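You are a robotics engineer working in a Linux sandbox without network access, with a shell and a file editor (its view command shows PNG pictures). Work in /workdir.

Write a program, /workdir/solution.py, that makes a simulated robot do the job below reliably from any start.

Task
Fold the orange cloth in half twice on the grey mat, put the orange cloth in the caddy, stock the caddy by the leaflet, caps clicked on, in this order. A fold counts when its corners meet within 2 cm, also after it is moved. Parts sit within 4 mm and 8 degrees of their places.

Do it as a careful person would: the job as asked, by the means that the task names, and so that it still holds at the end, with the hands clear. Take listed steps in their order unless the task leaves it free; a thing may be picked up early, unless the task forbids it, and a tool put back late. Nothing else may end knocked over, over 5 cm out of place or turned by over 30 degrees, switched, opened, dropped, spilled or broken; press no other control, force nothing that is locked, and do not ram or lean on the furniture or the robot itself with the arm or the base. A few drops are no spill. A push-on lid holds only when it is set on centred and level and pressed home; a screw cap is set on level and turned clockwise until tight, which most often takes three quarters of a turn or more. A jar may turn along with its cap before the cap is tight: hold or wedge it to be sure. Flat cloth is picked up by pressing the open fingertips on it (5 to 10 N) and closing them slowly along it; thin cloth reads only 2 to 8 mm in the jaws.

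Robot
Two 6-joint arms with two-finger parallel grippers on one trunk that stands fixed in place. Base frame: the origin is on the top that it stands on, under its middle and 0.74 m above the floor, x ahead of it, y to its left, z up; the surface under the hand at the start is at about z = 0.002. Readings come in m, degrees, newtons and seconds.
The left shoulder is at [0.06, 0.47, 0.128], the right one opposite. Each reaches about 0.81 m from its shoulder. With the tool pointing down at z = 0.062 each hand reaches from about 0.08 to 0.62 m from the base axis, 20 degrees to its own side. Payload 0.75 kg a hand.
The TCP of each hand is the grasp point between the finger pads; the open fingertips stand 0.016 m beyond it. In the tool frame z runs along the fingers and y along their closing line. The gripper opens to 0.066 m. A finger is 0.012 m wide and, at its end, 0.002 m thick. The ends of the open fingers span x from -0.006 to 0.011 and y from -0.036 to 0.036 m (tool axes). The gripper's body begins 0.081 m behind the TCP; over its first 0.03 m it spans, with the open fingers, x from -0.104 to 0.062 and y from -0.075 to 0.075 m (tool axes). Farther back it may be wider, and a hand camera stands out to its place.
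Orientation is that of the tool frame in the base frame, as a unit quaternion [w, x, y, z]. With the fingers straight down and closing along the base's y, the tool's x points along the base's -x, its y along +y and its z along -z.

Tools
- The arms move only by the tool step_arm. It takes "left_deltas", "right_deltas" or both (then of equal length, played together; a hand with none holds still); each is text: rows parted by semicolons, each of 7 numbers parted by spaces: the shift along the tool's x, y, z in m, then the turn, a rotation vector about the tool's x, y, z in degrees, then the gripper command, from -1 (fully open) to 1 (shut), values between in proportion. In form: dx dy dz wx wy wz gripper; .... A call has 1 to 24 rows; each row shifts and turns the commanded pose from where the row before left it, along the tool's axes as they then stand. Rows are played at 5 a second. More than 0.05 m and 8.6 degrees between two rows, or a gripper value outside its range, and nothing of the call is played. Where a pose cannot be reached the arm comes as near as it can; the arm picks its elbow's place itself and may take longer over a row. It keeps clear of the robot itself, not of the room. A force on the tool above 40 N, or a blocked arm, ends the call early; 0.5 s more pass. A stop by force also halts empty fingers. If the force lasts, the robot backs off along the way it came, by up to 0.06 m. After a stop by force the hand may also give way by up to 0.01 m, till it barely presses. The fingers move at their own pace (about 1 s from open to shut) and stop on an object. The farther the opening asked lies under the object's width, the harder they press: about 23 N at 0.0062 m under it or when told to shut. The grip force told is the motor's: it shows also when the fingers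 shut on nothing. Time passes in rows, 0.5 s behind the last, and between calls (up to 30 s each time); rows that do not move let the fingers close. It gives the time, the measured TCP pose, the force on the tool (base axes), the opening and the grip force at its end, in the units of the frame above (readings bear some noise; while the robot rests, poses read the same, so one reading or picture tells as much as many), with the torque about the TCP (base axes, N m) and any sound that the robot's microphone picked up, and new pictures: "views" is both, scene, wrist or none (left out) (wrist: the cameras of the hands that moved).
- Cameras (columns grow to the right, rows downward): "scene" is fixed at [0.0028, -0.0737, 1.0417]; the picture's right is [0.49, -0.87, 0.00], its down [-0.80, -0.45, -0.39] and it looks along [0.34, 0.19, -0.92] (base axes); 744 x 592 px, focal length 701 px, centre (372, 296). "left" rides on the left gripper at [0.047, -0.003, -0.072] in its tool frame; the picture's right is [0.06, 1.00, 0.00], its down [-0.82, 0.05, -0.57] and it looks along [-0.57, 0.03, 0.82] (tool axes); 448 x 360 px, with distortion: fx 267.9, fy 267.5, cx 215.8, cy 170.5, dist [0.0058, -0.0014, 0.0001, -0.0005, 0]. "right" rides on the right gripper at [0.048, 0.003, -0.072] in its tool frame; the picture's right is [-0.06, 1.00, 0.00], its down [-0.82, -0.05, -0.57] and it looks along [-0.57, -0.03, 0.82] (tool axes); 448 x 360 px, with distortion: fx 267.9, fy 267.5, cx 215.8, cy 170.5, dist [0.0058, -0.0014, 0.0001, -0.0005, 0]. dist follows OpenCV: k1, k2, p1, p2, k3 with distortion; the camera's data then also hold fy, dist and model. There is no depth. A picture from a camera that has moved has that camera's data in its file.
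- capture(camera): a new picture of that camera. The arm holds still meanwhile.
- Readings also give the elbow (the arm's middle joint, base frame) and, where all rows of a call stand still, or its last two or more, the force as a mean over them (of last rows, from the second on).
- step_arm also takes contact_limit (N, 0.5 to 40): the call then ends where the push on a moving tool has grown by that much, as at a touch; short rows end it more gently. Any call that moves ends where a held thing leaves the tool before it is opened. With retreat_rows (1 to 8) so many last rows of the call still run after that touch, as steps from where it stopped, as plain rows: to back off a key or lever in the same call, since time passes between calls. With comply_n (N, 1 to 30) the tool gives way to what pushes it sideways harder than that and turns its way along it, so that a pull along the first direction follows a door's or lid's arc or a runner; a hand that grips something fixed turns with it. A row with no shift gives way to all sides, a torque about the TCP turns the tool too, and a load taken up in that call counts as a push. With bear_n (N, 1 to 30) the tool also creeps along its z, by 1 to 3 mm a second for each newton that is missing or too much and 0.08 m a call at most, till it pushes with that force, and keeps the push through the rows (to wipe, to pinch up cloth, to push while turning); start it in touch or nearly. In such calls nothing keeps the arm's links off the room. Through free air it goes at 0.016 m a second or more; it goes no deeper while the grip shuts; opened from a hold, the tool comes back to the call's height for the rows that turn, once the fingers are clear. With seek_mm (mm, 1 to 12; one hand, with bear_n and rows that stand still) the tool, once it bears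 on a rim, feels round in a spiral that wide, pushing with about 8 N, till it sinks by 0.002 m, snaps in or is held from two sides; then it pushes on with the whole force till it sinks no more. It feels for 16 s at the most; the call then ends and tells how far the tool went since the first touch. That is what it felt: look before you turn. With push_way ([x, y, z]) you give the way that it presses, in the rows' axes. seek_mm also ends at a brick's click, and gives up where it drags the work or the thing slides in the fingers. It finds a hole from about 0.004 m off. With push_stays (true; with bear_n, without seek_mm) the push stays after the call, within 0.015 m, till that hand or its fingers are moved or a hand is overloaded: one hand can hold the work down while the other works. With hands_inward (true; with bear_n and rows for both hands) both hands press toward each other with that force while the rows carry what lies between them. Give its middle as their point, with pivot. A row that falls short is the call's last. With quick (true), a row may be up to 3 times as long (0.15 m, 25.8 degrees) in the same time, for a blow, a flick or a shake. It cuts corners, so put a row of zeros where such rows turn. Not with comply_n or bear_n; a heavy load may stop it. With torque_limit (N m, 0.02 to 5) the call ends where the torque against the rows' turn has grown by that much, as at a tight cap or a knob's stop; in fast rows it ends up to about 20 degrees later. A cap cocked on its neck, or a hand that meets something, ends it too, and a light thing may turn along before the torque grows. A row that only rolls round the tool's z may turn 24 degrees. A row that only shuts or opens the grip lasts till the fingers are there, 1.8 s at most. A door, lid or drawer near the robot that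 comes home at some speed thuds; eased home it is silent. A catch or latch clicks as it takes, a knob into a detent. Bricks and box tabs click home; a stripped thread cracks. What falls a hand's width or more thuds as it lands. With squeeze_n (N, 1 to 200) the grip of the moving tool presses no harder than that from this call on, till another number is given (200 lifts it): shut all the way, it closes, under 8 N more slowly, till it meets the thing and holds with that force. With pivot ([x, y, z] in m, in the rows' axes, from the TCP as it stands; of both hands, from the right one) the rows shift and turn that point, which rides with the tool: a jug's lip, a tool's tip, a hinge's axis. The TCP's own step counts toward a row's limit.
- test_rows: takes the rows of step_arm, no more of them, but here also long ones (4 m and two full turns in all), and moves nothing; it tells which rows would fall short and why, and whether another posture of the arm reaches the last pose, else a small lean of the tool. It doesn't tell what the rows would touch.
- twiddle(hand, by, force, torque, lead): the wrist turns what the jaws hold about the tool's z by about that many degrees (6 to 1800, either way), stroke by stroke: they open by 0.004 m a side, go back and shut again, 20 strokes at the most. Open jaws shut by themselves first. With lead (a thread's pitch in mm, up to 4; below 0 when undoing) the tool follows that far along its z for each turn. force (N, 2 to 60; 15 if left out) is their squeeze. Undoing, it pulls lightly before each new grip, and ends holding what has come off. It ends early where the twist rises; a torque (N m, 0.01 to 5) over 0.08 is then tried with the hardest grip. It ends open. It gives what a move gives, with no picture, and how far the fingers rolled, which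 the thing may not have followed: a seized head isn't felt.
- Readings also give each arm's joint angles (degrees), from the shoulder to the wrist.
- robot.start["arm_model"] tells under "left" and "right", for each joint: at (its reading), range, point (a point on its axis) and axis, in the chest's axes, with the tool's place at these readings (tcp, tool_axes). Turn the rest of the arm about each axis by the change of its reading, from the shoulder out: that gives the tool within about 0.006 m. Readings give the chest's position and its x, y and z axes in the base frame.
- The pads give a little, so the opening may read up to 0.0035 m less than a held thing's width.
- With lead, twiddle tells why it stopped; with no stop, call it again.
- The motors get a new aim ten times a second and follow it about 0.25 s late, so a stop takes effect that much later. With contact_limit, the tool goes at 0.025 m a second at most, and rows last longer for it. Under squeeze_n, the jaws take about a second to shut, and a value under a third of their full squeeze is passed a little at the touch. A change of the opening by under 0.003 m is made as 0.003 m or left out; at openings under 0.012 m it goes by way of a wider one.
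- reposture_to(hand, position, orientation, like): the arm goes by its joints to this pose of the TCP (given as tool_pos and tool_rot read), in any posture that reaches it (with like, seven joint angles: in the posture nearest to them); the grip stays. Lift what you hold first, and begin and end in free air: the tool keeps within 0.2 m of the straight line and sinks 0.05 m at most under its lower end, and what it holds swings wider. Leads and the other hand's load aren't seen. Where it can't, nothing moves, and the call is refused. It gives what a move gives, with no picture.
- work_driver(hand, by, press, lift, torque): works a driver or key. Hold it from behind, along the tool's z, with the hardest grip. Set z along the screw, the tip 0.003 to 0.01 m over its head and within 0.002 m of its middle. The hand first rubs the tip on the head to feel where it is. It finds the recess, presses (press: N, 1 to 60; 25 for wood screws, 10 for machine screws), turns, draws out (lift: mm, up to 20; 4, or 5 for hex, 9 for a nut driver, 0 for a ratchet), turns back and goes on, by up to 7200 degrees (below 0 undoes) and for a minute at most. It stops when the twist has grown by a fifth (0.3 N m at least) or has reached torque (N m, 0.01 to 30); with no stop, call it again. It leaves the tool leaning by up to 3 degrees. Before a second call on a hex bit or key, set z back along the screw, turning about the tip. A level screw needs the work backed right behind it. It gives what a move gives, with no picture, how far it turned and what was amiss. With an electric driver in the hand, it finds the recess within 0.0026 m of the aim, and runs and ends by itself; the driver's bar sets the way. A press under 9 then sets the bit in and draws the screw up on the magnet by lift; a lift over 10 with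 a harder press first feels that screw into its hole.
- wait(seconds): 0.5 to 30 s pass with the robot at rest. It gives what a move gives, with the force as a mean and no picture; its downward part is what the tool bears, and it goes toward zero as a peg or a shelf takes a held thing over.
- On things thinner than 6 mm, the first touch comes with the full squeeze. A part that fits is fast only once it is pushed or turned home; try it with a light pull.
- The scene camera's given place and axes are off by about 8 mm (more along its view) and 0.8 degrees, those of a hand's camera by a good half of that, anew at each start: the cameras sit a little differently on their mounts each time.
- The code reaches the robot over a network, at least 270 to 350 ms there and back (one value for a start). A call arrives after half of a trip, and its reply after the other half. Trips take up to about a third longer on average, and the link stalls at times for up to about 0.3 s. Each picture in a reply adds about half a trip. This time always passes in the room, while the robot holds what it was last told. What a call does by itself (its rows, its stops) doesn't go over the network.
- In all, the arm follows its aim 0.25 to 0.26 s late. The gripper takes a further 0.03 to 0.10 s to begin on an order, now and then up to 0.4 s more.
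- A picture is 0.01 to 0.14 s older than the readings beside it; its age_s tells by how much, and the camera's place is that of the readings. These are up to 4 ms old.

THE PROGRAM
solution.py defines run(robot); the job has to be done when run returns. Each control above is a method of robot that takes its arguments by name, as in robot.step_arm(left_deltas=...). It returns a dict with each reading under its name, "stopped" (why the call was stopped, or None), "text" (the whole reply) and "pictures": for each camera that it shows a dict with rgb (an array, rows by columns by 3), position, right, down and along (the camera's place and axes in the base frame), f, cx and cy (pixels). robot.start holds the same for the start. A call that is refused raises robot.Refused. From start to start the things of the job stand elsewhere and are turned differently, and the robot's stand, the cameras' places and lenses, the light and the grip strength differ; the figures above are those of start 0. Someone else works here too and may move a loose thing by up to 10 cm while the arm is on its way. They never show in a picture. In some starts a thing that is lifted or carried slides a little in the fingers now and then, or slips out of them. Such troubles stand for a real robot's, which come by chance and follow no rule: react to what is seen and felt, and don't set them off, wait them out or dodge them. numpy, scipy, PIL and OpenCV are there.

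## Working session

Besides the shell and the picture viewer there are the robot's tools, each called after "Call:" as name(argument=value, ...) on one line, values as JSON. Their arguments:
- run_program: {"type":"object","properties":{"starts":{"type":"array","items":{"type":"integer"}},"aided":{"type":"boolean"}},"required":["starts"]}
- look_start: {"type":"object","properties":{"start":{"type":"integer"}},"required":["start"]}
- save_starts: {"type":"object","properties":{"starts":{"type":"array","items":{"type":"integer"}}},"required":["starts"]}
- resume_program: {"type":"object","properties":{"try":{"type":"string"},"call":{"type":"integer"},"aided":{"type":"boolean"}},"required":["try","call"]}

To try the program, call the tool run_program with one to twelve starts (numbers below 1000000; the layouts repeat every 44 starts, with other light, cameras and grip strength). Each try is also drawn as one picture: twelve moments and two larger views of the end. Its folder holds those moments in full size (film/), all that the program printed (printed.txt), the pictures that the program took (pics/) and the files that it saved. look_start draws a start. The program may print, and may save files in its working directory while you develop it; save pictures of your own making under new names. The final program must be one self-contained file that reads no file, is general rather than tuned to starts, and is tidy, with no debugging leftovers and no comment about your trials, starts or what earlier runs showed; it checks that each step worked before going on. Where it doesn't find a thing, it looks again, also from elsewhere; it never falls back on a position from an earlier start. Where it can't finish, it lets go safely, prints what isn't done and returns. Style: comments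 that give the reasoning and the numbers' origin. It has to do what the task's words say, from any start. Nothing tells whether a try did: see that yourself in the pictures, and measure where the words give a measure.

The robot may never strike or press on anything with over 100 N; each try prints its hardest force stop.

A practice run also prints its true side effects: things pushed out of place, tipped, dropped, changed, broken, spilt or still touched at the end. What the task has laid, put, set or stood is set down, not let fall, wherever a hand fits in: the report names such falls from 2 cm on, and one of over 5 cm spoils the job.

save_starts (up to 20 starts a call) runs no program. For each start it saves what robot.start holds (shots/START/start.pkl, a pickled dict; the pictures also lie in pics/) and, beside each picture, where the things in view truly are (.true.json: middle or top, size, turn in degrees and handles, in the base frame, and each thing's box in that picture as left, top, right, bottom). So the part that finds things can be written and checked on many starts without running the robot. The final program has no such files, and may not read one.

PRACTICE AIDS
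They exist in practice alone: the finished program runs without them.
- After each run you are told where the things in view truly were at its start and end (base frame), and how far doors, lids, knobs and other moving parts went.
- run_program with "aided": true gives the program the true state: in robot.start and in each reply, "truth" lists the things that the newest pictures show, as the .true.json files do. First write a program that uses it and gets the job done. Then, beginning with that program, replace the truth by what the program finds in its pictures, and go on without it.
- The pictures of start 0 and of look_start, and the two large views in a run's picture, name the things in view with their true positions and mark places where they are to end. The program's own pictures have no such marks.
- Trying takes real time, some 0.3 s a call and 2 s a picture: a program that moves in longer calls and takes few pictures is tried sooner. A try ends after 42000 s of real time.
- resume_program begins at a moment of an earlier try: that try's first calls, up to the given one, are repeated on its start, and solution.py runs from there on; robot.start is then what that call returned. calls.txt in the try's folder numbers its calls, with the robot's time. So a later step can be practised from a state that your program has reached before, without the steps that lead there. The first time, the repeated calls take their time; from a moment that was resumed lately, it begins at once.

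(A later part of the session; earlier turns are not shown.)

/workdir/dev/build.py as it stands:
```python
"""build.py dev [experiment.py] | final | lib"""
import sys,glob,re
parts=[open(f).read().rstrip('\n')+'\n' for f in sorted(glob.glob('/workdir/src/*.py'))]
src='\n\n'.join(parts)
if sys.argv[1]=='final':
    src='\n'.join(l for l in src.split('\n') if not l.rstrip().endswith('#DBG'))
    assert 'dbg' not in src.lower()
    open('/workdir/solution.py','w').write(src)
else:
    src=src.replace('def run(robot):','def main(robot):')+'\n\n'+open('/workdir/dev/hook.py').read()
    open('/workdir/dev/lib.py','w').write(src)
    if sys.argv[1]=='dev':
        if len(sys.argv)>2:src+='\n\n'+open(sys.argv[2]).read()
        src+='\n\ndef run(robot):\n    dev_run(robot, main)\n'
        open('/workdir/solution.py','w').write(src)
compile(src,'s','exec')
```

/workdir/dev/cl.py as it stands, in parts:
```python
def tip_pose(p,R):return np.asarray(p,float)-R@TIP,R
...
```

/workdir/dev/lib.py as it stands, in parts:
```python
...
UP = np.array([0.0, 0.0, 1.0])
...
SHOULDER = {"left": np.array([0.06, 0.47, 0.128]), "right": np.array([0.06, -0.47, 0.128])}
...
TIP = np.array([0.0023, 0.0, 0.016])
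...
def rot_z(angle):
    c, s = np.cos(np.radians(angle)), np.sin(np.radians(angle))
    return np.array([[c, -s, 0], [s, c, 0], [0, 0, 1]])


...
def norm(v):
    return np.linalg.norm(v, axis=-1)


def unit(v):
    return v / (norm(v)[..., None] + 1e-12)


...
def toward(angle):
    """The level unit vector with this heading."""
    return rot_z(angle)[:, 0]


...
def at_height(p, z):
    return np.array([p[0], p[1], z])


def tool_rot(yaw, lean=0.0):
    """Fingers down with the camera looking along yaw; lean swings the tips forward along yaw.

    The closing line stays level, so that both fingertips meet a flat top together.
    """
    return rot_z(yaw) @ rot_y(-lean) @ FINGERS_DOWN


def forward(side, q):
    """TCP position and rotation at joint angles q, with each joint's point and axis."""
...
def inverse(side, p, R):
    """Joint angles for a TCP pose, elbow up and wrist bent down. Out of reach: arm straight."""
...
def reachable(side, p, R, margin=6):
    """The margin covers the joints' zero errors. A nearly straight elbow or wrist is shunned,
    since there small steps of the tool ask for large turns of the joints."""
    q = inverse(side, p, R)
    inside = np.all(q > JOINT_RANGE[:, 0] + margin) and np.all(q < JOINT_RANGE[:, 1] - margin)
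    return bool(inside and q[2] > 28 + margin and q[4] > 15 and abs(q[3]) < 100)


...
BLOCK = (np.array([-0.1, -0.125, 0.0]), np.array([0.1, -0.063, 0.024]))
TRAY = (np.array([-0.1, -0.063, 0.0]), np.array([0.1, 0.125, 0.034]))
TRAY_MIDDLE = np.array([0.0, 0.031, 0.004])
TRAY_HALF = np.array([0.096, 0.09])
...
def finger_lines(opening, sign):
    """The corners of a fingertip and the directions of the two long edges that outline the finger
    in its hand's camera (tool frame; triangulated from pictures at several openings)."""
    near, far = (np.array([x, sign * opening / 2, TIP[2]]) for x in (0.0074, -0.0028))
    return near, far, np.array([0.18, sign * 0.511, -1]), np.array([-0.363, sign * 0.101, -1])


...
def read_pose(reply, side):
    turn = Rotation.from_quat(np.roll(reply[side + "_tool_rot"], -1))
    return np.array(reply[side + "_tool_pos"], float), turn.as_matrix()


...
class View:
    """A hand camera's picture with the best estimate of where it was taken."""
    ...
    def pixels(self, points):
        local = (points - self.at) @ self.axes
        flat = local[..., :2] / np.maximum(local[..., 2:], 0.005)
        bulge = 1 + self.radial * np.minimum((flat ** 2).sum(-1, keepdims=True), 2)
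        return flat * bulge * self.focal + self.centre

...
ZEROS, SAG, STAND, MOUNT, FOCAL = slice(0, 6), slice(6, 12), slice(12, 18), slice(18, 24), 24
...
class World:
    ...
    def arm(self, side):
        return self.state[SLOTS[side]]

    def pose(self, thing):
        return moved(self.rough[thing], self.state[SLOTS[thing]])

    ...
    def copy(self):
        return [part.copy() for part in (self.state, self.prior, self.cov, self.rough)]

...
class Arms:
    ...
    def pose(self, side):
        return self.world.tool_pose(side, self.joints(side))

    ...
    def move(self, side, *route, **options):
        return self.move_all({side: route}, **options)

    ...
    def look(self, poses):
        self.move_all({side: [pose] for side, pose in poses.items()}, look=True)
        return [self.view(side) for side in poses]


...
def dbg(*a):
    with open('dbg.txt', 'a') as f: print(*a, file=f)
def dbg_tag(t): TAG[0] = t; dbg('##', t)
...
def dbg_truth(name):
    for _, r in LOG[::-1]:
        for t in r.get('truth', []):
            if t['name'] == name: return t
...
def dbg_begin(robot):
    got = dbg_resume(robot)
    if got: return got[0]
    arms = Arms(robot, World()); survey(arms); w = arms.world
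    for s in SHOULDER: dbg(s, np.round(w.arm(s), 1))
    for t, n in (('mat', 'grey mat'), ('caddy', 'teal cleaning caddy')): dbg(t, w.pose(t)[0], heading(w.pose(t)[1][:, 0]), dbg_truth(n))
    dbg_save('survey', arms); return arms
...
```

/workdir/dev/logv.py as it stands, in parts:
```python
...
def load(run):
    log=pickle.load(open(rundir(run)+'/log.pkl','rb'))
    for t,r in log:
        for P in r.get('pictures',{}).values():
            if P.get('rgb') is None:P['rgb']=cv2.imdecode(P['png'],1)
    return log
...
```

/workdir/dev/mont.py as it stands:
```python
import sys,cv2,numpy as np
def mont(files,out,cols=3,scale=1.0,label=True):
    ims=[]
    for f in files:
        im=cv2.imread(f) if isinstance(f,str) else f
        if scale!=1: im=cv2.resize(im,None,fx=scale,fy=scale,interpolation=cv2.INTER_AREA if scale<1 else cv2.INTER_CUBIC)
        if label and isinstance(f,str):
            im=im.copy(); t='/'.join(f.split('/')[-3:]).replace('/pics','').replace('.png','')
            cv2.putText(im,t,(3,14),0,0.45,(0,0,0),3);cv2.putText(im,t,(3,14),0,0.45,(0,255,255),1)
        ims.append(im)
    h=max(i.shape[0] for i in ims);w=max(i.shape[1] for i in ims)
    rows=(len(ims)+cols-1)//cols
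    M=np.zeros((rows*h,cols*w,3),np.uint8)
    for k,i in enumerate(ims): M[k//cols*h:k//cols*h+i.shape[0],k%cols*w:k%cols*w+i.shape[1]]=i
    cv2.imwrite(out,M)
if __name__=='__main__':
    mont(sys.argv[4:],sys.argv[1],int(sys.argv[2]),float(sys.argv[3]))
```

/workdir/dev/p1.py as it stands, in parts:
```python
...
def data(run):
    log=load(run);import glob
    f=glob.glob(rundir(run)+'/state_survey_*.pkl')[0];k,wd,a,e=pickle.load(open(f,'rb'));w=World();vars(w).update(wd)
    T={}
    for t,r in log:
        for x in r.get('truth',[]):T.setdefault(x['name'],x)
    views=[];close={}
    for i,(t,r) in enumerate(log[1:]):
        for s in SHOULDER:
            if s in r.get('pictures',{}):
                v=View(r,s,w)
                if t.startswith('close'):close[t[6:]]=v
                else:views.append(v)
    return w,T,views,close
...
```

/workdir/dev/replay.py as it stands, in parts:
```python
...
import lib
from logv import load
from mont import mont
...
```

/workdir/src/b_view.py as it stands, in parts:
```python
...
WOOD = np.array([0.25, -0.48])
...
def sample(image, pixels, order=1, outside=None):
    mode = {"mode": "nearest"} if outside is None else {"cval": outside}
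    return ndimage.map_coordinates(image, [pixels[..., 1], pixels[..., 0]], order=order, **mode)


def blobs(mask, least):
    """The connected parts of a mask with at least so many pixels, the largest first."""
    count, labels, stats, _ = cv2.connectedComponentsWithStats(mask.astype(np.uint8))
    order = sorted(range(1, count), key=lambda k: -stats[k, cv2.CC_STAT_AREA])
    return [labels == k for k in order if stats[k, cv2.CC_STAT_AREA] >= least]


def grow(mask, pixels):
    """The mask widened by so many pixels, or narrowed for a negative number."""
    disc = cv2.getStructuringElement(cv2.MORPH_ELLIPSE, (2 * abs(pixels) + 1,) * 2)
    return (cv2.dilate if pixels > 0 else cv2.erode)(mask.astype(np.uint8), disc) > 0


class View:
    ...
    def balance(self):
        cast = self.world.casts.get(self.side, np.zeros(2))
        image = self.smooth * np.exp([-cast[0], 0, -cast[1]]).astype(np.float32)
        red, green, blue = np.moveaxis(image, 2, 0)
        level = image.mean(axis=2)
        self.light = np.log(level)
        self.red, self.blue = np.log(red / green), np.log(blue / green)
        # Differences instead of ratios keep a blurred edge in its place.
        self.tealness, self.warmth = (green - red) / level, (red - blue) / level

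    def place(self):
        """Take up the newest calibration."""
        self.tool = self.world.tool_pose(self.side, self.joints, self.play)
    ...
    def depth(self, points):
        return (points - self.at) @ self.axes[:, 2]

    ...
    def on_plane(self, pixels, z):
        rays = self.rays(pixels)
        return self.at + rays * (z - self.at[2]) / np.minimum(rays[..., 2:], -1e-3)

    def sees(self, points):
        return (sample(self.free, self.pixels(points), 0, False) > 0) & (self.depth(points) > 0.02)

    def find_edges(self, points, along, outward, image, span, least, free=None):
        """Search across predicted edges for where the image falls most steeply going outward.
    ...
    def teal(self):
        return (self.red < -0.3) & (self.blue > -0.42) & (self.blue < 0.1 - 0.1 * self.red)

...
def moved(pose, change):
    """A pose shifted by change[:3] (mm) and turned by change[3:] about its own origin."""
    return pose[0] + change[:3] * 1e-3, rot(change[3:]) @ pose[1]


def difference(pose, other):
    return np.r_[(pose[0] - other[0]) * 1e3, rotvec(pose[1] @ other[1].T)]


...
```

View /workdir/dev/v/a.png

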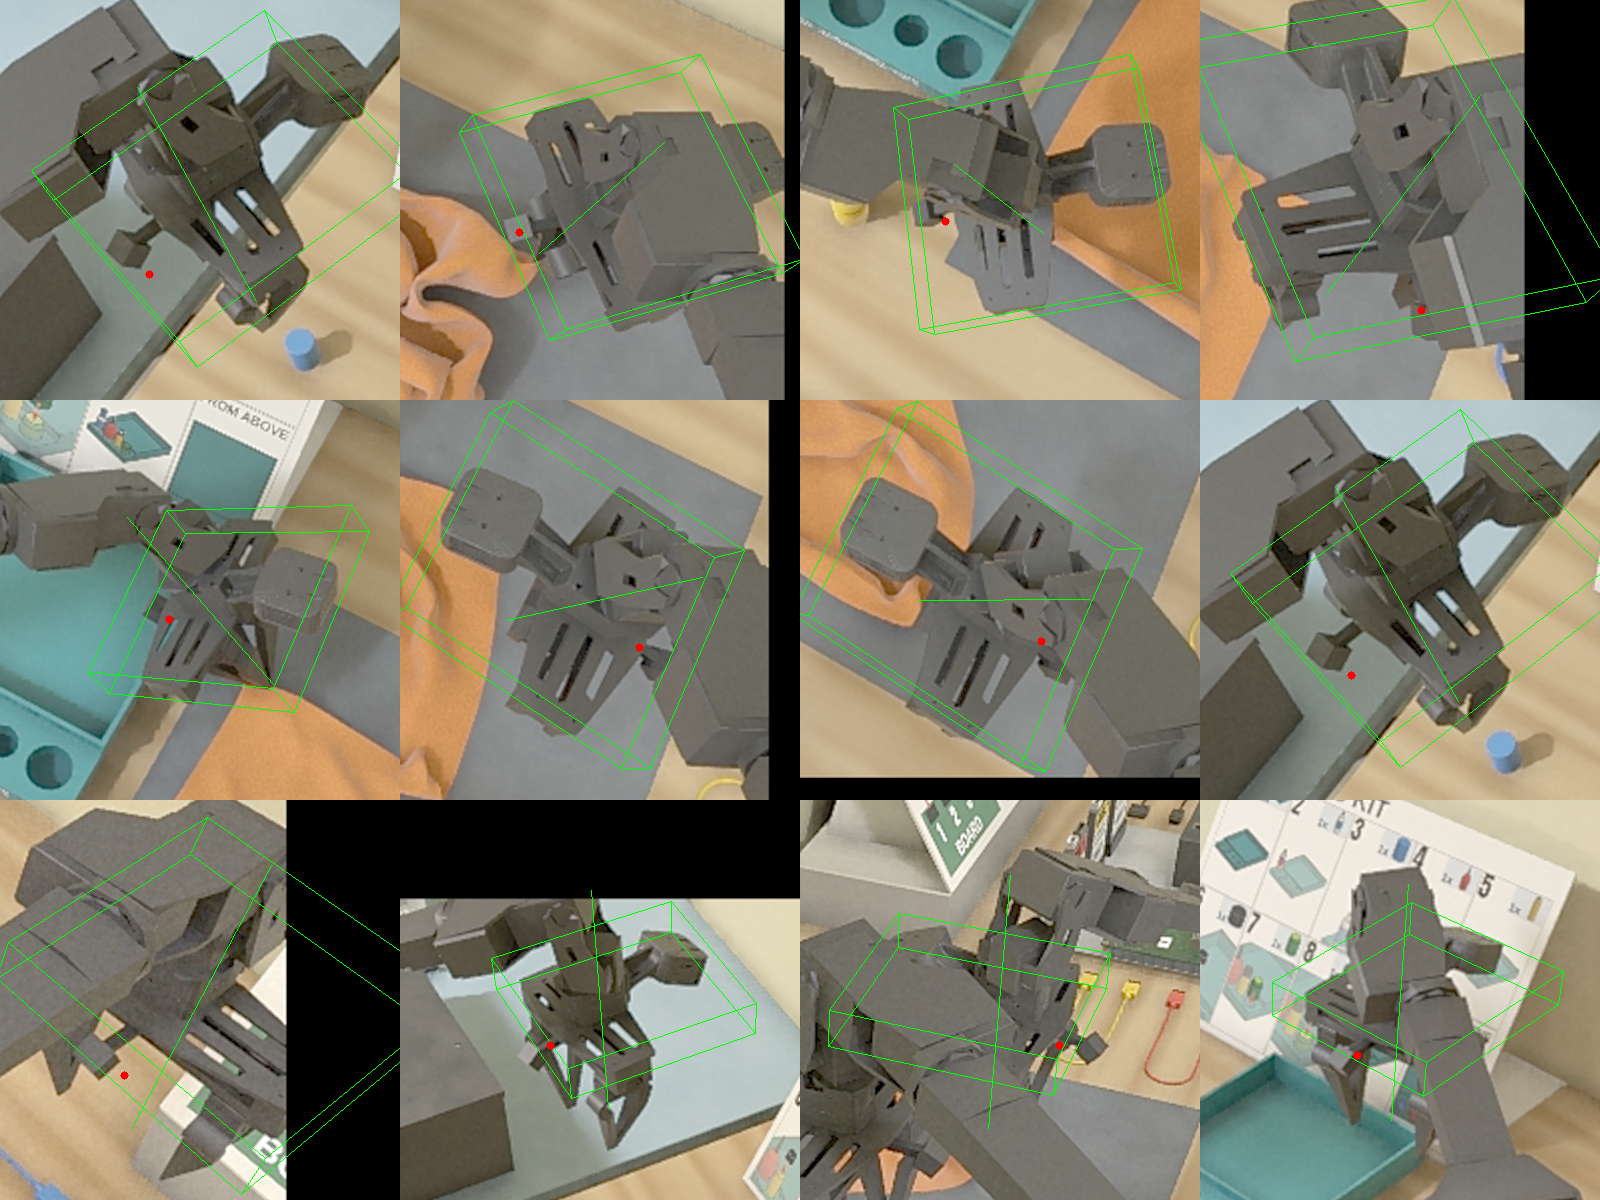

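```bash
cd /workdir; sed -i 's/from logv import load/from logv import load,rundir/' dev/replay.py; python dev/p1.py 2 5 8 11
```

```text
(no output)
```

View /workdir/dev/v/a.png

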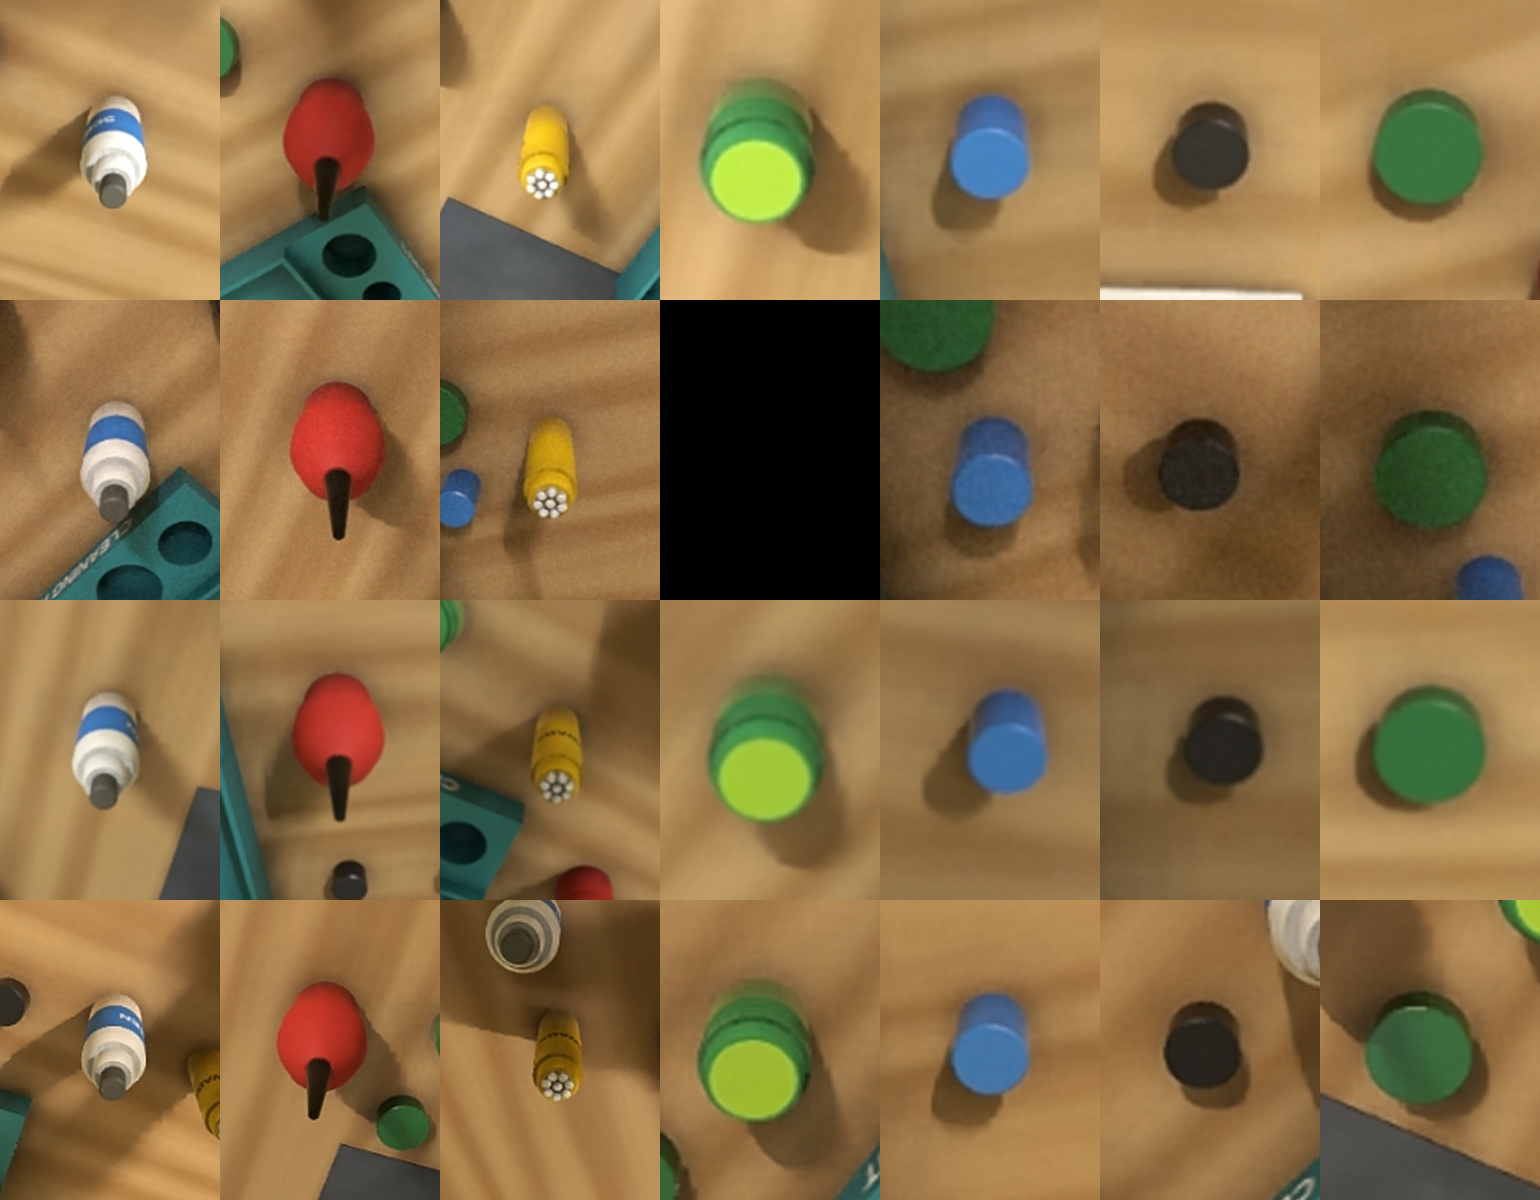

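```bash
cd /workdir; cat > dev/p2.py <<'E'
from p1 import *
for k in range(2,12):
    w,T,views,close=data(f'012_start{k}');r=load(f'012_start{k}')[0][1]
    q=np.array(r['left_joint angles'])[[0,1,3,4,5,6]];p,R=read_pose(r,'left')
    print(k,r['chest position'],np.round((w.pose('mat')[0]-T['grey mat']['top'])*1e3,1)[:2],'stand',np.round(w.arm('left')[STAND],1),np.round(w.arm('right')[STAND],1),np.round(inverse('left',p,R)-q,1),np.round((forward('left',q)[0]-p)*1e3,1))
E
python dev/p2.py
```

```text
2 [-0.0, -0.0, 0.1279] [-4.5 -2.1] stand [ 0.2  1.9  0.8 -0.1  0.  -0. ] [ 1.6 -2.   0.3 -0.1 -0.2 -0. ] [-39.    0.1  -0.    0.2  -0.1 -38.6] [ -0.4 247.4   0.4]
3 [-0.0, -0.0, 0.128] [ 3.2 -3.7] stand [-3.7  2.1 -1.5 -0.   0.1 -0. ] [ 3.3 -2.   0.2  0.1  0.3 -0. ] [-75.    0.   -0.1   0.    0.  -74.7] [ -0.  394.4  -0.2]
4 [0.0001, 0.0, 0.1279] [13.   2.8] stand [-0.5  2.7 -0.4 -0.2 -0.   0. ] [-0.6 -3.1  0.1  0.1  0.4 -0. ] [-72.3  -0.   -0.1   0.1  -0.  -72.2] [ -0.1 334.4  -0.7]
5 [0.0, -0.0001, 0.128] [ 1.9 -5.4] stand [-0.   1.6  1.  -0.4  0.1  0. ] [-0.2 -1.2  0.9 -0.1  0.   0. ] [-74.6   0.    0.    0.2  -0.1 -74.2] [ -0.1 387.3   0.2]
6 [-0.0001, 0.0001, 0.128] [-3.4 -4.5] stand [ 0.6  1.4  0.2 -0.2 -0.2  0. ] [-0.3 -1.1  1.5 -0.2  0.1  0. ] [-74.8   0.    0.    0.   -0.  -74.5] [  0.  388.7   0.2]
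7 [0.0002, 0.0, 0.1281] [ 1.5 -6.2] stand [-0.6  1.5  0.1 -0.3 -0.1  0. ] [-0.2 -1.2  1.3 -0.2 -0.1 -0. ] [-73.6   0.1  -0.1   0.2  -0.  -73.2] [ -0.5 364.1  -0.2]
8 [0.0001, 0.0001, 0.1278] [0.8 0.9] stand [ 0.6  2.   1.5 -0.3  0.  -0. ] [ 0.2 -2.4  0.1  0.1  0.5 -0. ] [ 0.2  0.1 -0.1  0.2  0.   0.2] [-0.3 -1.7 -0.2]
9 [-0.0002, 0.0, 0.1282] [ 0.3 -3. ] stand [ 2.5  1.6 -1.2 -0.6  0.1  0. ] [-1.7 -1.4 -0.2 -0.2  0.1  0. ] [-74.8   0.1  -0.2  -0.2   0.1 -74.3] [ -0.5 389.1  -0.4]
10 [0.0001, -0.0002, 0.128] [ 3.  -0.2] stand [-1.2  3.1 -0.1 -0.1 -0.3 -0. ] [ 2.1 -3.2  0.1  0.1  0.2 -0. ] [-27.4   0.   -0.1   0.3   0.1 -27.1] [ -0.1 153.2  -0.6]
11 [-0.0001, -0.0001, 0.1281] [-3.8 -2.8] stand [ 1.5  3.5 -0.8 -0.5  0.2  0. ] [ 0.8 -3.3  0.7 -0.  -0.2 -0. ] [-58.5   0.   -0.   -0.1  -0.  -58.3] [ -0.1 329.8  -0.1]
```

```bash
cd /workdir; cat > src/d_room.py <<'E'
# ---------------------------------------------------------------------------------------------
# Keeping clear of things
# ---------------------------------------------------------------------------------------------


def box_points(low, high, spacing=0.014):
    ticks = [np.linspace(a, b, 2 + int((b - a) / spacing)) for a, b in zip(low, high)]
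    grid = np.stack(np.meshgrid(*ticks), -1).reshape(-1, 3)
    return grid[((grid == low) | (grid == high)).any(1)]


def box_distance(points, low, high):
    beyond = np.maximum(low - points, points - high)
    return norm(np.maximum(beyond, 0)) + np.minimum(beyond.max(-1), 0)


def post_distance(points, foot, radius, height):
    """Distance from an upright cylinder."""
    out, up = norm(points[..., :2] - foot[:2]) - radius, points[..., 2] - foot[2] - height
    return np.hypot(np.maximum(out, 0), np.maximum(up, 0)) + np.minimum(np.maximum(out, up), 0)


# Pictures show the gripper's body as a cross within its stated box: the fingers' rail, a housing
# on a stalk, the camera opposite it, and the wrist behind them (tool frame).
HAND_BOXES = np.array([[[-0.035, -0.075, -0.125], [0.035, 0.075, -0.081]],
                       [[-0.106, -0.027, -0.145], [-0.035, 0.027, -0.081]],
                       [[0.035, -0.013, -0.1], [0.064, 0.013, -0.065]],
                       [[-0.038, -0.038, -0.24], [0.038, 0.038, -0.125]]])
BODY_POINTS = np.vstack([box_points(*box) for box in HAND_BOXES])
FOREARM_RADIUS = 0.045


def finger_points(opening):
    """Points round both fingers, which widen from their ends as finger_lines() tells."""
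    back = np.linspace(0, 0.09, 16)[:, None, None]
    across, out = np.linspace(0, 1, 5)[:, None], np.linspace(0, 1, 3)
    x = (0.0074 + 0.18 * back) * across + np.maximum(-0.0028 - 0.363 * back, -0.033) * (1 - across)
    y = opening / 2 + np.minimum(0.002 + 0.511 * back, 0.042) * out
    finger = np.stack(np.broadcast_arrays(x, y, TIP[2] - back), -1).reshape(-1, 3)
    return np.vstack([finger, finger * [1, -1, 1]])


def forearm_points(side, pose):
    elbow, wrist = forward(side, inverse(side, *pose))[2][2:4]
    return np.linspace(elbow, wrist, 9)


def hands_gap(poses):
    """The room between the two hands and their forearms."""
    gaps = []
    for side, other in itertools.permutations(poses):
        (p, R), (q, S) = poses[side], poses[other]
        for points, radius in ((p + BODY_POINTS[::2] @ R.T, 0), (forearm_points(side, (p, R)), FOREARM_RADIUS)):
            gaps += [box_distance((points - q) @ S, *box).min() - radius for box in HAND_BOXES]
    left, right = (forearm_points(side, poses[side]) for side in SHOULDER)
    return min(*gaps, norm(left[:, None] - right).min() - 2 * FOREARM_RADIUS)


class Room:
    """What stands on the table."""

    def __init__(self, world):
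        self.world, self.feet = world, {}

    def distance(self, points, skip=()):
        # The leaflet leans back by 36 degrees from about the mat's far edge, on the caddy's side.
        mat = self.world.pose("mat")[0]
        leaflet = np.maximum((mat[0] + 0.168 - points[:, 0]) * 0.81 + points[:, 2] * 0.59,
                             mat[1] + 0.21 - points[:, 1])
        found = [leaflet, mat[0] + 0.36 - points[:, 0], post_distance(points, np.zeros(3), 0.045, 1)]
        found += [post_distance(points, shoulder, 0.075, 0.06) for shoulder in SHOULDER.values()]
        own = self.world.own("caddy", points)
        inside_tray = (TRAY_HALF - np.abs(own - TRAY_MIDDLE)[:, :2]).min(1)
        found += [box_distance(own, *BLOCK), np.maximum(box_distance(own, *TRAY), inside_tray)]
        for name, foot in self.feet.items():
            if name not in skip:
                found += [post_distance(points, foot, *post) for post in PARTS[name].posts]
        return np.min(found, 0)

    def clearance(self, pose, opening, skip=()):
        """The least room round the hand. The table counts only for what is not a finger."""
        p, R = pose
        body, fingers = p + BODY_POINTS @ R.T, p + finger_points(opening) @ R.T
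        return min(body[:, 2].min(), self.distance(np.vstack([body, fingers]), skip).min())
E
cat > dev/x7.py <<'E'
exec(open('/workdir/dev/cl.py').read())
NAMES=['white spray bottle','red air blower','yellow swab tube','green putty pot','blue bottle cap','black tube cap','green pot lid']
class Pp:
    def __init__(s,r,h):s.posts=[(r,h)]
PARTS={}
def main(robot):
    arms=dbg_begin(robot);w=arms.world;room=Room(w)
    robot.capture(camera='scene');robot.capture(camera='left')
    import json
    T={t['name']:t for t in json.load(open('/workdir/shots/8/pics/000_scene.true.json'))['things']}
    for n in NAMES:
        t=T.get(n) or dbg_truth(n);PARTS[n]=Pp(t['size'][0]/2,t['size'][2]);room.feet[n]=at_height(t['centre'],0)
    for n in NAMES:
        c=room.feet[n];best=(-1,)
        for yaw in range(-180,180,15):
            for lean in (15,25,35,45):
                for z in (.015,.03):
                    R=tool_rot(yaw,lean);pose=tip_pose(at_height(c-toward(yaw)*.04,z),R);top=(at_height(pose[0],.2),R)
                    if not(reachable('left',*pose) and reachable('left',*top)):continue
                    cl=min(room.clearance((pose[0]+UP*h,R),.066) for h in(0,.03,.06,.1))
                    if cl>.014 and lean-z*300>best[0]:best=(lean-z*300,pose,top,yaw)
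        dbg(n,best[0],best[3:] )
        if best[0]>-1:
            dbg_tag('side '+n);arms.move('left',best[2]);arms.look({'left':best[1]});arms.move('left',best[2])
E
python dev/build.py dev dev/x7.py
```

```text
(no output)
```

Call:
resume_program(try="012_start8", call=26, aided=true)

```text
start 8: the program ran to its end; ended at 158 s after 25 calls; force stops 0; side effects: none; picture: runs/013_start8/film.png
truly, at the start (base frame, m): orange cloth middle [0.424, -0.127, 0.02], its own corners [[0.327, -0.078, 0.004], [0.379, -0.151, 0.003], [0.483, -0.235, 0.007], [0.49, -0.015, 0.004]], 37% lying open; grey mat top [0.375, -0.095, 0.002], turned -90.0 degrees; caddy top [0.446, 0.25, 0.004], turned -90.0 degrees; white spray bottle middle [0.117, 0.15, 0.048], turned 85.0 degrees; red air blower middle [0.337, 0.418, 0.059], turned -103.0 degrees; yellow swab tube middle [0.229, 0.344, 0.039], turned -78.0 degrees; green putty pot middle [0.199, 0.255, 0.022], turned 10.0 degrees; blue bottle cap middle [0.462, 0.497, 0.015], turned -143.0 degrees; black tube cap middle [0.47, 0.409, 0.009], turned 55.0 degrees; green pot lid middle [0.038, 0.28, 0.008], turned 52.0 degrees; teal cleaning caddy middle [0.415, 0.25, 0.017], turned -90.0 degrees; leaflet middle [0.644, 0.335, 0.133], turned -90.0 degrees
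truly, at the end (base frame, m): orange cloth middle [0.424, -0.127, 0.02], its own corners [[0.327, -0.078, 0.004], [0.379, -0.151, 0.003], [0.483, -0.235, 0.007], [0.49, -0.015, 0.004]], 37% lying open; caddy top [0.446, 0.25, 0.004], turned -90.0 degrees; white spray bottle middle [0.117, 0.15, 0.048], turned 85.0 degrees; red air blower middle [0.337, 0.418, 0.059], turned -103.0 degrees; yellow swab tube middle [0.229, 0.344, 0.039], turned -78.0 degrees; green putty pot middle [0.199, 0.255, 0.022], turned 10.0 degrees; blue bottle cap middle [0.502, 0.557, 0.015], turned -141.0 degrees; black tube cap middle [0.47, 0.409, 0.009], turned 55.0 degrees; green pot lid middle [0.038, 0.28, 0.008], turned 52.0 degrees; red data plug middle [0.257, -0.495, 0.004], turned 90.0 degrees; yellow data plug middle [0.306, -0.495, 0.004], turned 90.0 degrees; red data lead middle [0.233, -0.403, 0.002]; yellow data lead middle [0.33, -0.403, 0.002]; yellow data plug middle [0.354, -0.495, 0.004], turned 90.0 degrees; blue data plug middle [0.403, -0.495, 0.004], turned 90.0 degrees; blue data lead middle [0.427, -0.403, 0.002]
```

```bash
cd /workdir; grep -v "^ *[0-9#]" runs/013_start8/dbg.txt | cut -c1-100; cat > dev/p3.py <<'E'
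from p1 import *
w,T,_,_=data('012_start8');ims=[]
for t,r in load('013_start8'):
    if t.startswith('side') and 'left' in r.get('pictures',{}):
        n=t[5:];v=View(r,'left',w);c=at_height(T[n]['centre'],0)
        d=unit(at_height(c-v.at,0));lat=np.cross(UP,d);H=T[n]['size'][2]+.01
        # resample on the vertical plane through the axis
        zz,uu=np.meshgrid(np.arange(H,-.01,-.0002),np.arange(-.028,.028,.0002),indexing='ij')
        P=c+uu[...,None]*lat+zz[...,None]*UP;px=v.pixels(P).astype(np.float32)
        im=cv2.remap(np.ascontiguousarray(v.rgb[...,::-1]),px[...,0],px[...,1],cv2.INTER_CUBIC)
        for z in np.arange(0,H,.01):
            y=int((H-z)/.0002);cv2.line(im,(0,y),(25,y),(0,255,255),1);cv2.putText(im,'%d'%round(z*1e3),(0,y-2),0,.4,(0,255,255),1)
        for u in np.arange(-.02,.021,.005):
            x=int((u+.028)/.0002);cv2.line(im,(x,0),(x,12),(0,255,255),1)
        ims.append(im);print(n,v.at[2],norm((c-v.at)[:2]))
mont(ims,'dev/v/a.png',7)
E
python dev/p3.py
```

```text
resumed /workdir/runs/012_start8/state_survey_26.pkl 0.0007000000000000339
white spray bottle 40.5 (-180,)
red air blower 40.5 (-120,)
yellow swab tube 36.0 (15,)
green putty pot 40.5 (-15,)
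blue bottle cap 40.5 (-105,)
black tube cap 40.5 (-90,)
green pot lid 40.5 (-165,)
white spray bottle 0.04529842298179075 0.13426255497110365
red air blower 0.04395191454379929 0.13489498510942666
yellow swab tube 0.0664971207322613 0.1342786063105655
green putty pot 0.044718478816108756 0.1327698900795636
blue bottle cap 0.043643098618220424 0.13107568031869393
black tube cap 0.04250213917421605 0.1303318594652306
green pot lid 0.04605493117098597 0.13130442697098482
```

View /workdir/dev/v/a.png

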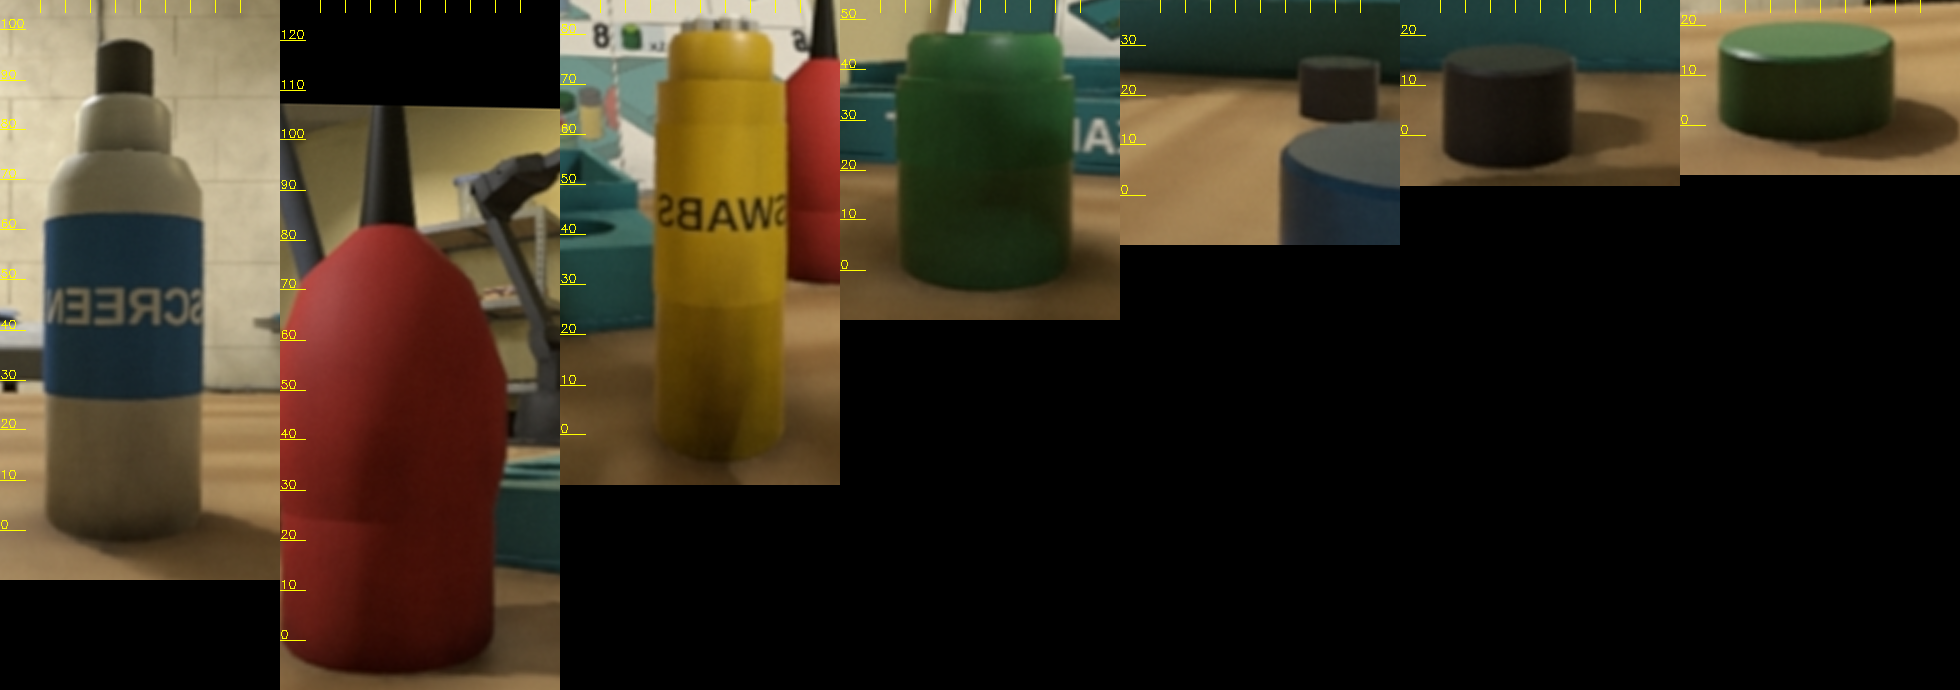

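```bash
cd /workdir; cat > src/e_find.py <<'E'
# ---------------------------------------------------------------------------------------------
# Finding the parts
# ---------------------------------------------------------------------------------------------


class Part:
    """A turned part. Its frame has the origin in the middle of its foot and z along its axis.

    profile: (height, radius) in mm, measured in side views, as far up as it has its own colour.
    posts: (radius, height) in mm of the cylinders that enclose it.
    colour: the mask of its pixels in a view. contrast: an image that falls at its outline.
    """

    def __init__(self, profile, posts, colour, contrast):
        self.profile, self.posts = np.array(profile) * 1e-3, np.array(posts) * 1e-3
        self.colour, self.contrast = colour, contrast
        self.radius, self.height = self.posts.max(0)
        self.middle = self.profile[:, 0].max() / 2
        self.points = np.array([toward(a) * r + UP * z for z, r in self.profile for a in range(0, 360, 12)])
        self.ring = np.arange(len(self.points)) // 30

    def outline(self, view, pose):
        """Points along the outline as the view has it, with their tangents and outward ways."""
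        points = pose[0] + self.points @ pose[1].T
        pixels = view.pixels(points)
        hull = cv2.convexHull(pixels.astype(np.float32), returnPoints=False).ravel()
        at, along = [np.zeros((0, 3))], [np.zeros((0, 3))]
        for a, b in zip(hull, np.roll(hull, -1)):
            if abs(self.ring[a] - self.ring[b]) <= 1:    # other sides of the hull bridge a hollow
                count = int(min(norm(pixels[b] - pixels[a]) / 4, 40)) + 1
                at.append(points[a] + np.outer((np.arange(count) + 0.5) / count, points[b] - points[a]))
                along.append(np.tile(unit(points[b] - points[a]), (count, 1)))
        at, along = np.vstack(at), np.vstack(along)
        return at, along, at - points.mean(0)

    def cover(self, view, pose):
        """The pixels that the part may take up."""
        mask = np.zeros(view.shape, np.uint8)
        for radius, height in self.posts:
            rims = np.array([toward(a) * radius + UP * z for z in (0, height) for a in range(0, 360, 30)])
            rims = pose[0] + rims @ pose[1].T
            if view.depth(rims).min() > 0.02:
                cv2.fillConvexPoly(mask, cv2.convexHull(np.round(view.pixels(rims)).astype(np.int32)), 1)
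        return mask > 0

    def fit(self, views, pose, spread, spans=(12, 8, 5, 3, 3), free=None):
        """Fit the pose to the outline. spread: how far it may be off, as moved() takes changes."""
        start, images = pose, [self.contrast(view) for view in views]
        for span in spans:
            H = np.diag(np.asarray(spread, float) ** -2.0)
            g = H @ difference(pose, start)
            for view, image, unhidden in zip(views, images, free or [None] * len(views)):
                at, along, outward = self.outline(view, pose)
                i, found, normal = view.find_edges(at, along, outward, image, span, 0.15, unhidden)
                slopes = view.slopes(at[i], normal)
                J = np.hstack([slopes * 1e-3, np.radians(np.cross(at[i] - pose[0], slopes))])
                miss = ((view.pixels(at[i]) - found) * normal).sum(1)
                weights = 1 / (max(1.0, span / 3) ** 2 + miss ** 2)
                H += J.T @ (J * weights[:, None])
                g += J.T @ (weights * miss)
            pose = moved(pose, -np.linalg.solve(H, g))
        return pose

    def likeness(self, views, pose, masks, free):
        """Near 1 where the part's colour fills its outline and ends there; less if hardly seen."""
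        total, seen = 0.0, 0.0
        for view, mask, unhidden in zip(views, masks, free):
            at, _, outward = self.outline(view, pose)
            inside, edge = view.pixels(at - outward * 0.3), view.pixels(at)
            outside = edge + unit(edge - inside) * np.maximum(4, norm(edge - inside) * 0.8)[:, None]
            shown = (sample(unhidden, inside, 0, False) > 0) & (sample(unhidden, outside, 0, False) > 0)
            if len(at):
                total += np.mean(shown * (1.0 * sample(mask, inside, 0) - sample(mask, outside, 0)))
                seen += shown.mean()
        return total / (seen + 0.2)


def is_green(view):
    return (view.red < -0.05) & (view.blue < -0.2 + 0.15 * view.red) & ~view.teal()


def is_blue(view):
    return (view.blue > 0.1) & (view.red < -0.25)


def is_white_or_blue(view):
    return is_blue(view) | (view.blue > -0.3) & (np.abs(view.red) < 0.22) & (view.light > view.table_light - 0.5)


def is_black(view):
    return (view.light < view.table_light - 0.75) & (view.blue > -0.36) & (np.abs(view.red - 0.1) < 0.3)


# In the order of the search: the plainer parts are looked for where the striking ones are not.
PARTS = {
    "blower": Part([(0, 20.5), (26, 21), (40, 23.2), (50, 23.3), (60, 20.8), (70, 16.5), (81, 6)],
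                   [(23.5, 74), (10, 118)], lambda v: (v.red > 0.8) & (v.red > -1.5 * v.blue), lambda v: -v.tealness),
    "tube": Part([(0, 12.5), (67, 12.5), (77, 9.5)], [(12.5, 79)],
                 lambda v: (v.blue < -0.95) & (v.red > 0.05) & (v.red < 0.1 - 0.28 * v.blue),
                 lambda v: v.tealness + v.warmth),
    "pot": Part([(0, 17), (36, 17), (44, 14.5)], [(17, 44)], is_green, lambda v: v.tealness),
    "bottle": Part([(0, 15.8), (66, 15.8), (74, 11.5), (85, 9)], [(16, 74), (10, 96)],
                   is_white_or_blue, lambda v: -v.warmth),
    "lid": Part([(0, 18), (15, 17.7)], [(18, 15)], is_green, lambda v: v.tealness),
    "blue cap": Part([(0, 12), (29, 11.7)], [(12, 29)], is_blue, lambda v: -v.warmth),
    "black cap": Part([(0, 13), (17, 12.7)], [(13, 17)], is_black, lambda v: -v.light)}
STANDING = np.r_[15, 15, 0.3, 0.01, 0.01, 0.01]
LIKE_ENOUGH = 0.45


def upright(foot):
    return np.asarray(foot, float), np.eye(3)


def unhidden(view, room, name):
    """The pixels where no finger and no other known part can hide this one or pass for it."""
    covers = [PARTS[other].cover(view, upright(foot)) for other, foot in room.feet.items() if other != name]
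    return view.free & ~np.any([np.zeros(view.shape, bool), *covers], 0)


def find_part(room, name, views):
    """The foot of a part that stands on the table, or None."""
    part = PARTS[name]
    masks, free = [part.colour(view) for view in views], [unhidden(view, room, name) for view in views]
    guesses = []
    for view, mask, shown in zip(views, masks, free):
        for blob in blobs(grow(grow(mask & shown, 1), -2), 40)[:8]:
            middle = view.on_plane(np.argwhere(blob).mean(0)[::-1], part.middle)
            area = blob.sum() * (view.depth(middle) / view.focal[0]) ** 2
            if 0.5 < area / part.radius ** 2 and area < 4 * part.radius * (part.height + 2 * part.radius):
                guesses.append(at_height(middle, 0))
    best = LIKE_ENOUGH, None
    for k, foot in enumerate(guesses):
        own = room.world.own("caddy", foot)
        if (any(norm(foot - earlier) < 0.006 for earlier in guesses[:k]) or not room.on_table(foot)
                or max(box_distance(own, *BLOCK), 0) * max(box_distance(own, *TRAY), 0) == 0):
            continue
        near = [i for i, view in enumerate(views) if view.sees((foot + UP * part.middle)[None])[0]]
        some = [[things[i] for i in near] for things in (views, masks, free)]
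        pose = part.fit(some[0], upright(foot), STANDING, free=some[2])
        likeness = part.likeness(some[0], pose, *some[1:])
        if likeness > best[0]:
            best = likeness, at_height(pose[0], 0)
        dbg_like(name, foot, pose[0], likeness, len(near))  #DBG
    return best[1]
E
python - <<'E'
import re
s=open('/workdir/src/b_view.py').read()
s=s.replace("""        self.tealness, self.warmth = (green - red) / level, (red - blue) / level
""","""        self.tealness, self.warmth = (green - red) / level, (red - blue) / level
        wood = (np.abs(self.red - WOOD[0]) < 0.12) & (np.abs(self.blue - WOOD[1]) < 0.15)
        self.table_light = np.median(self.light[wood] if wood.mean() > 0.02 else self.light)
""")
open('/workdir/src/b_view.py','w').write(s)
s=open('/workdir/src/d_room.py').read()
s=s.replace("""    def distance(self, points, skip=()):""","""    def on_table(self, p):
        \"\"\"Whether a part can stand here: short of the leaflet, and within the left arm's reach.\"\"\"
        return -0.08 < p[0] < self.world.pose("mat")[0][0] + 0.21 and 0.08 < norm((p - SHOULDER["left"])[:2]) < 0.68

    def distance(self, points, skip=()):""")
open('/workdir/src/d_room.py','w').write(s)
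s=open('/workdir/dev/hook.py').read()
s+="LIKE = []\ndef dbg_like(*a): LIKE.append(a)\n"
open('/workdir/dev/hook.py','w').write(s)
E
python dev/build.py lib
cat > dev/p4.py <<'E'
from p1 import *
import time
SH=dict(zip(['bottle','blower','tube','pot','blue cap','black cap','lid'],NAMES))
for run in sys.argv[1:] or [f'012_start{k}' for k in range(2,12)]+['006_start0','006_start1','006_start14']:
    w,T,views,close=data(run);room=Room(w);views=[v for v in views if v.side=='left'];t0=time.time()
    cp,cR=w.pose('caddy');tc=T['teal cleaning caddy'];A=cR@rot_z(-tc['yaw']);s=run+' '
    for n in PARTS:
        lib.LIKE.clear();f=find_part(room,n,views)
        if SH[n] not in T:s+=f'| {n} notruth {f}';continue
        tr=cp+A@(np.array(T[SH[n]]['centre'])-tc['centre'])
        good=max([l[3] for l in lib.LIKE if norm((l[2]-tr)[:2])<.012],default=-1);bad=max([l[3] for l in lib.LIKE if norm((l[2]-tr)[:2])>=.012],default=0)
        if f is not None:room.feet[n]=f
        s+=f'| {n[:5]} {norm((f-tr)[:2])*1e3 if f is not None else -1:.1f} {good:.2f}/{bad:.2f} '
    print(s,'%.1fs'%(time.time()-t0))
E
python dev/p4.py
```

```text
012_start2 | blowe 0.5 0.88/0.00 | tube 1.1 0.83/0.00 | pot 1.7 0.96/0.61 | bottl 1.9 0.60/0.53 | lid 1.4 0.94/0.17 | blue  0.8 0.85/0.00 | black 0.9 0.50/0.40  2.5s
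012_start3 | blowe 1.8 0.97/0.00 | tube 1.6 0.82/0.00 | pot 5.3 0.83/0.69 | bottl 1.6 0.75/0.55 | lid 0.6 0.98/0.31 | blue  1.4 0.70/0.00 | black 1.9 0.80/0.55  3.0s
012_start4 | blowe 1.3 0.93/0.00 | tube 3.0 0.73/0.34 | pot 0.5 0.96/0.54 | bottl 1.7 0.77/0.71 | lid 0.7 0.98/0.30 | blue  2.0 0.77/0.00 | black 0.9 0.75/0.35  2.5s
012_start5 | blowe 2.7 0.86/0.00 | tube 1.8 0.72/0.00 | pot 2.9 0.95/0.72 | bottl 1.4 0.80/0.53 | lid 0.8 0.94/0.17 | blue  0.7 0.71/0.00 | black 0.7 0.65/0.25  2.7s
012_start6 | blowe 5.2 0.93/-0.07 | tube 0.8 0.78/0.00 | pot 1.6 0.96/0.56 | bottl 2.3 0.60/0.53 | lid 0.8 0.97/0.27 | blue  0.9 0.77/0.00 | black 1.0 0.70/0.31  3.2s
012_start7 | blowe 2.2 0.97/0.00 | tube 4.9 0.60/0.21 | pot 0.4 0.98/0.64 | bottl 0.8 0.75/0.47 | lid 0.3 0.97/0.17 | blue  1.3 0.88/0.00 | black 1.0 0.68/0.39  2.6s
012_start8 | blowe 0.9 0.94/0.35 | tube 0.9 0.74/0.00 | pot 0.6 0.95/0.43 | bottl 219.0 0.58/0.59 | lid 3.9 0.83/0.07 | blue  2.4 0.67/0.20 | black 0.6 0.65/0.32  2.6s
012_start9 | blowe 1.5 0.93/0.16 | tube 1.4 0.73/0.00 | pot 0.4 0.98/0.79 | bottl 0.6 0.77/0.43 | lid 1.0 0.91/0.00 | blue  2.4 0.73/0.00 | black 1.1 0.58/0.44  2.3s
012_start10 | blowe 0.9 0.91/0.00 | tube 0.6 0.80/0.26 | pot 0.7 0.98/0.50 | bottl 1.2 0.76/0.58 | lid 1.9 0.88/0.54 | blue  0.6 0.89/0.00 | black -1.0 0.39/0.31  3.0s
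012_start11 | blowe 0.6 0.93/0.00 | tube 0.9 0.70/0.21 | pot 0.8 0.97/0.52 | bottl 1.1 0.59/0.42 | lid 0.3 0.86/0.24 | blue  1.3 0.83/0.00 | black 0.5 0.71/0.28  2.7s
006_start0 | blowe 1.1 0.93/0.37 | tube 1.3 0.85/0.00 | pot 1.7 0.97/0.80 | bottl 0.8 0.72/0.52 | lid 1.7 0.93/0.43 | blue  1.3 0.77/0.00 | black 1.6 0.60/0.29  3.2s
006_start1 | blowe 1.3 0.94/0.00 | tube 1.1 0.70/0.24 | pot 1.8 0.96/0.73 | bottl 0.9 0.69/0.50 | lid 0.9 0.86/0.04 | blue  1.2 0.71/0.00 | black 0.8 0.55/0.37  1.9s
006_start14 | blowe 0.5 0.91/0.31 | tube 0.7 0.71/0.00 | pot 2.2 0.96/0.71 | bottl 7.3 0.50/0.50 | lid 1.6 0.98/0.38 | blue  1.3 0.80/0.00 | black 2.1 0.68/0.27  2.2s
```

```bash
cd /workdir; cat > dev/p5.py <<'E'
from p1 import *
ims=[]
for run,idx in(('012_start10',(0,1,4)),('012_start8',(1,3,4)),('012_start2',(0,1,3))):
    w,T,views,close=data(run);views=[v for v in views if v.side=='left']
    for i in idx:
        v=views[i];im=np.ascontiguousarray(v.rgb[...,::-1]).copy();m=im//2
        m[is_white_or_blue(v)&v.free]=(255,255,255);m[is_black(v)&v.free]=(255,0,255);m[is_blue(v)&v.free]=(255,100,0);m[PARTS['tube'].colour(v)&v.free]=(0,255,255);m[is_green(v)&v.free]=(0,255,0)
        ims.append(np.vstack([im,m]))
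mont(ims,'dev/v/a.png',5,.8)
E
python dev/p5.py
```

```text
(no output)
```

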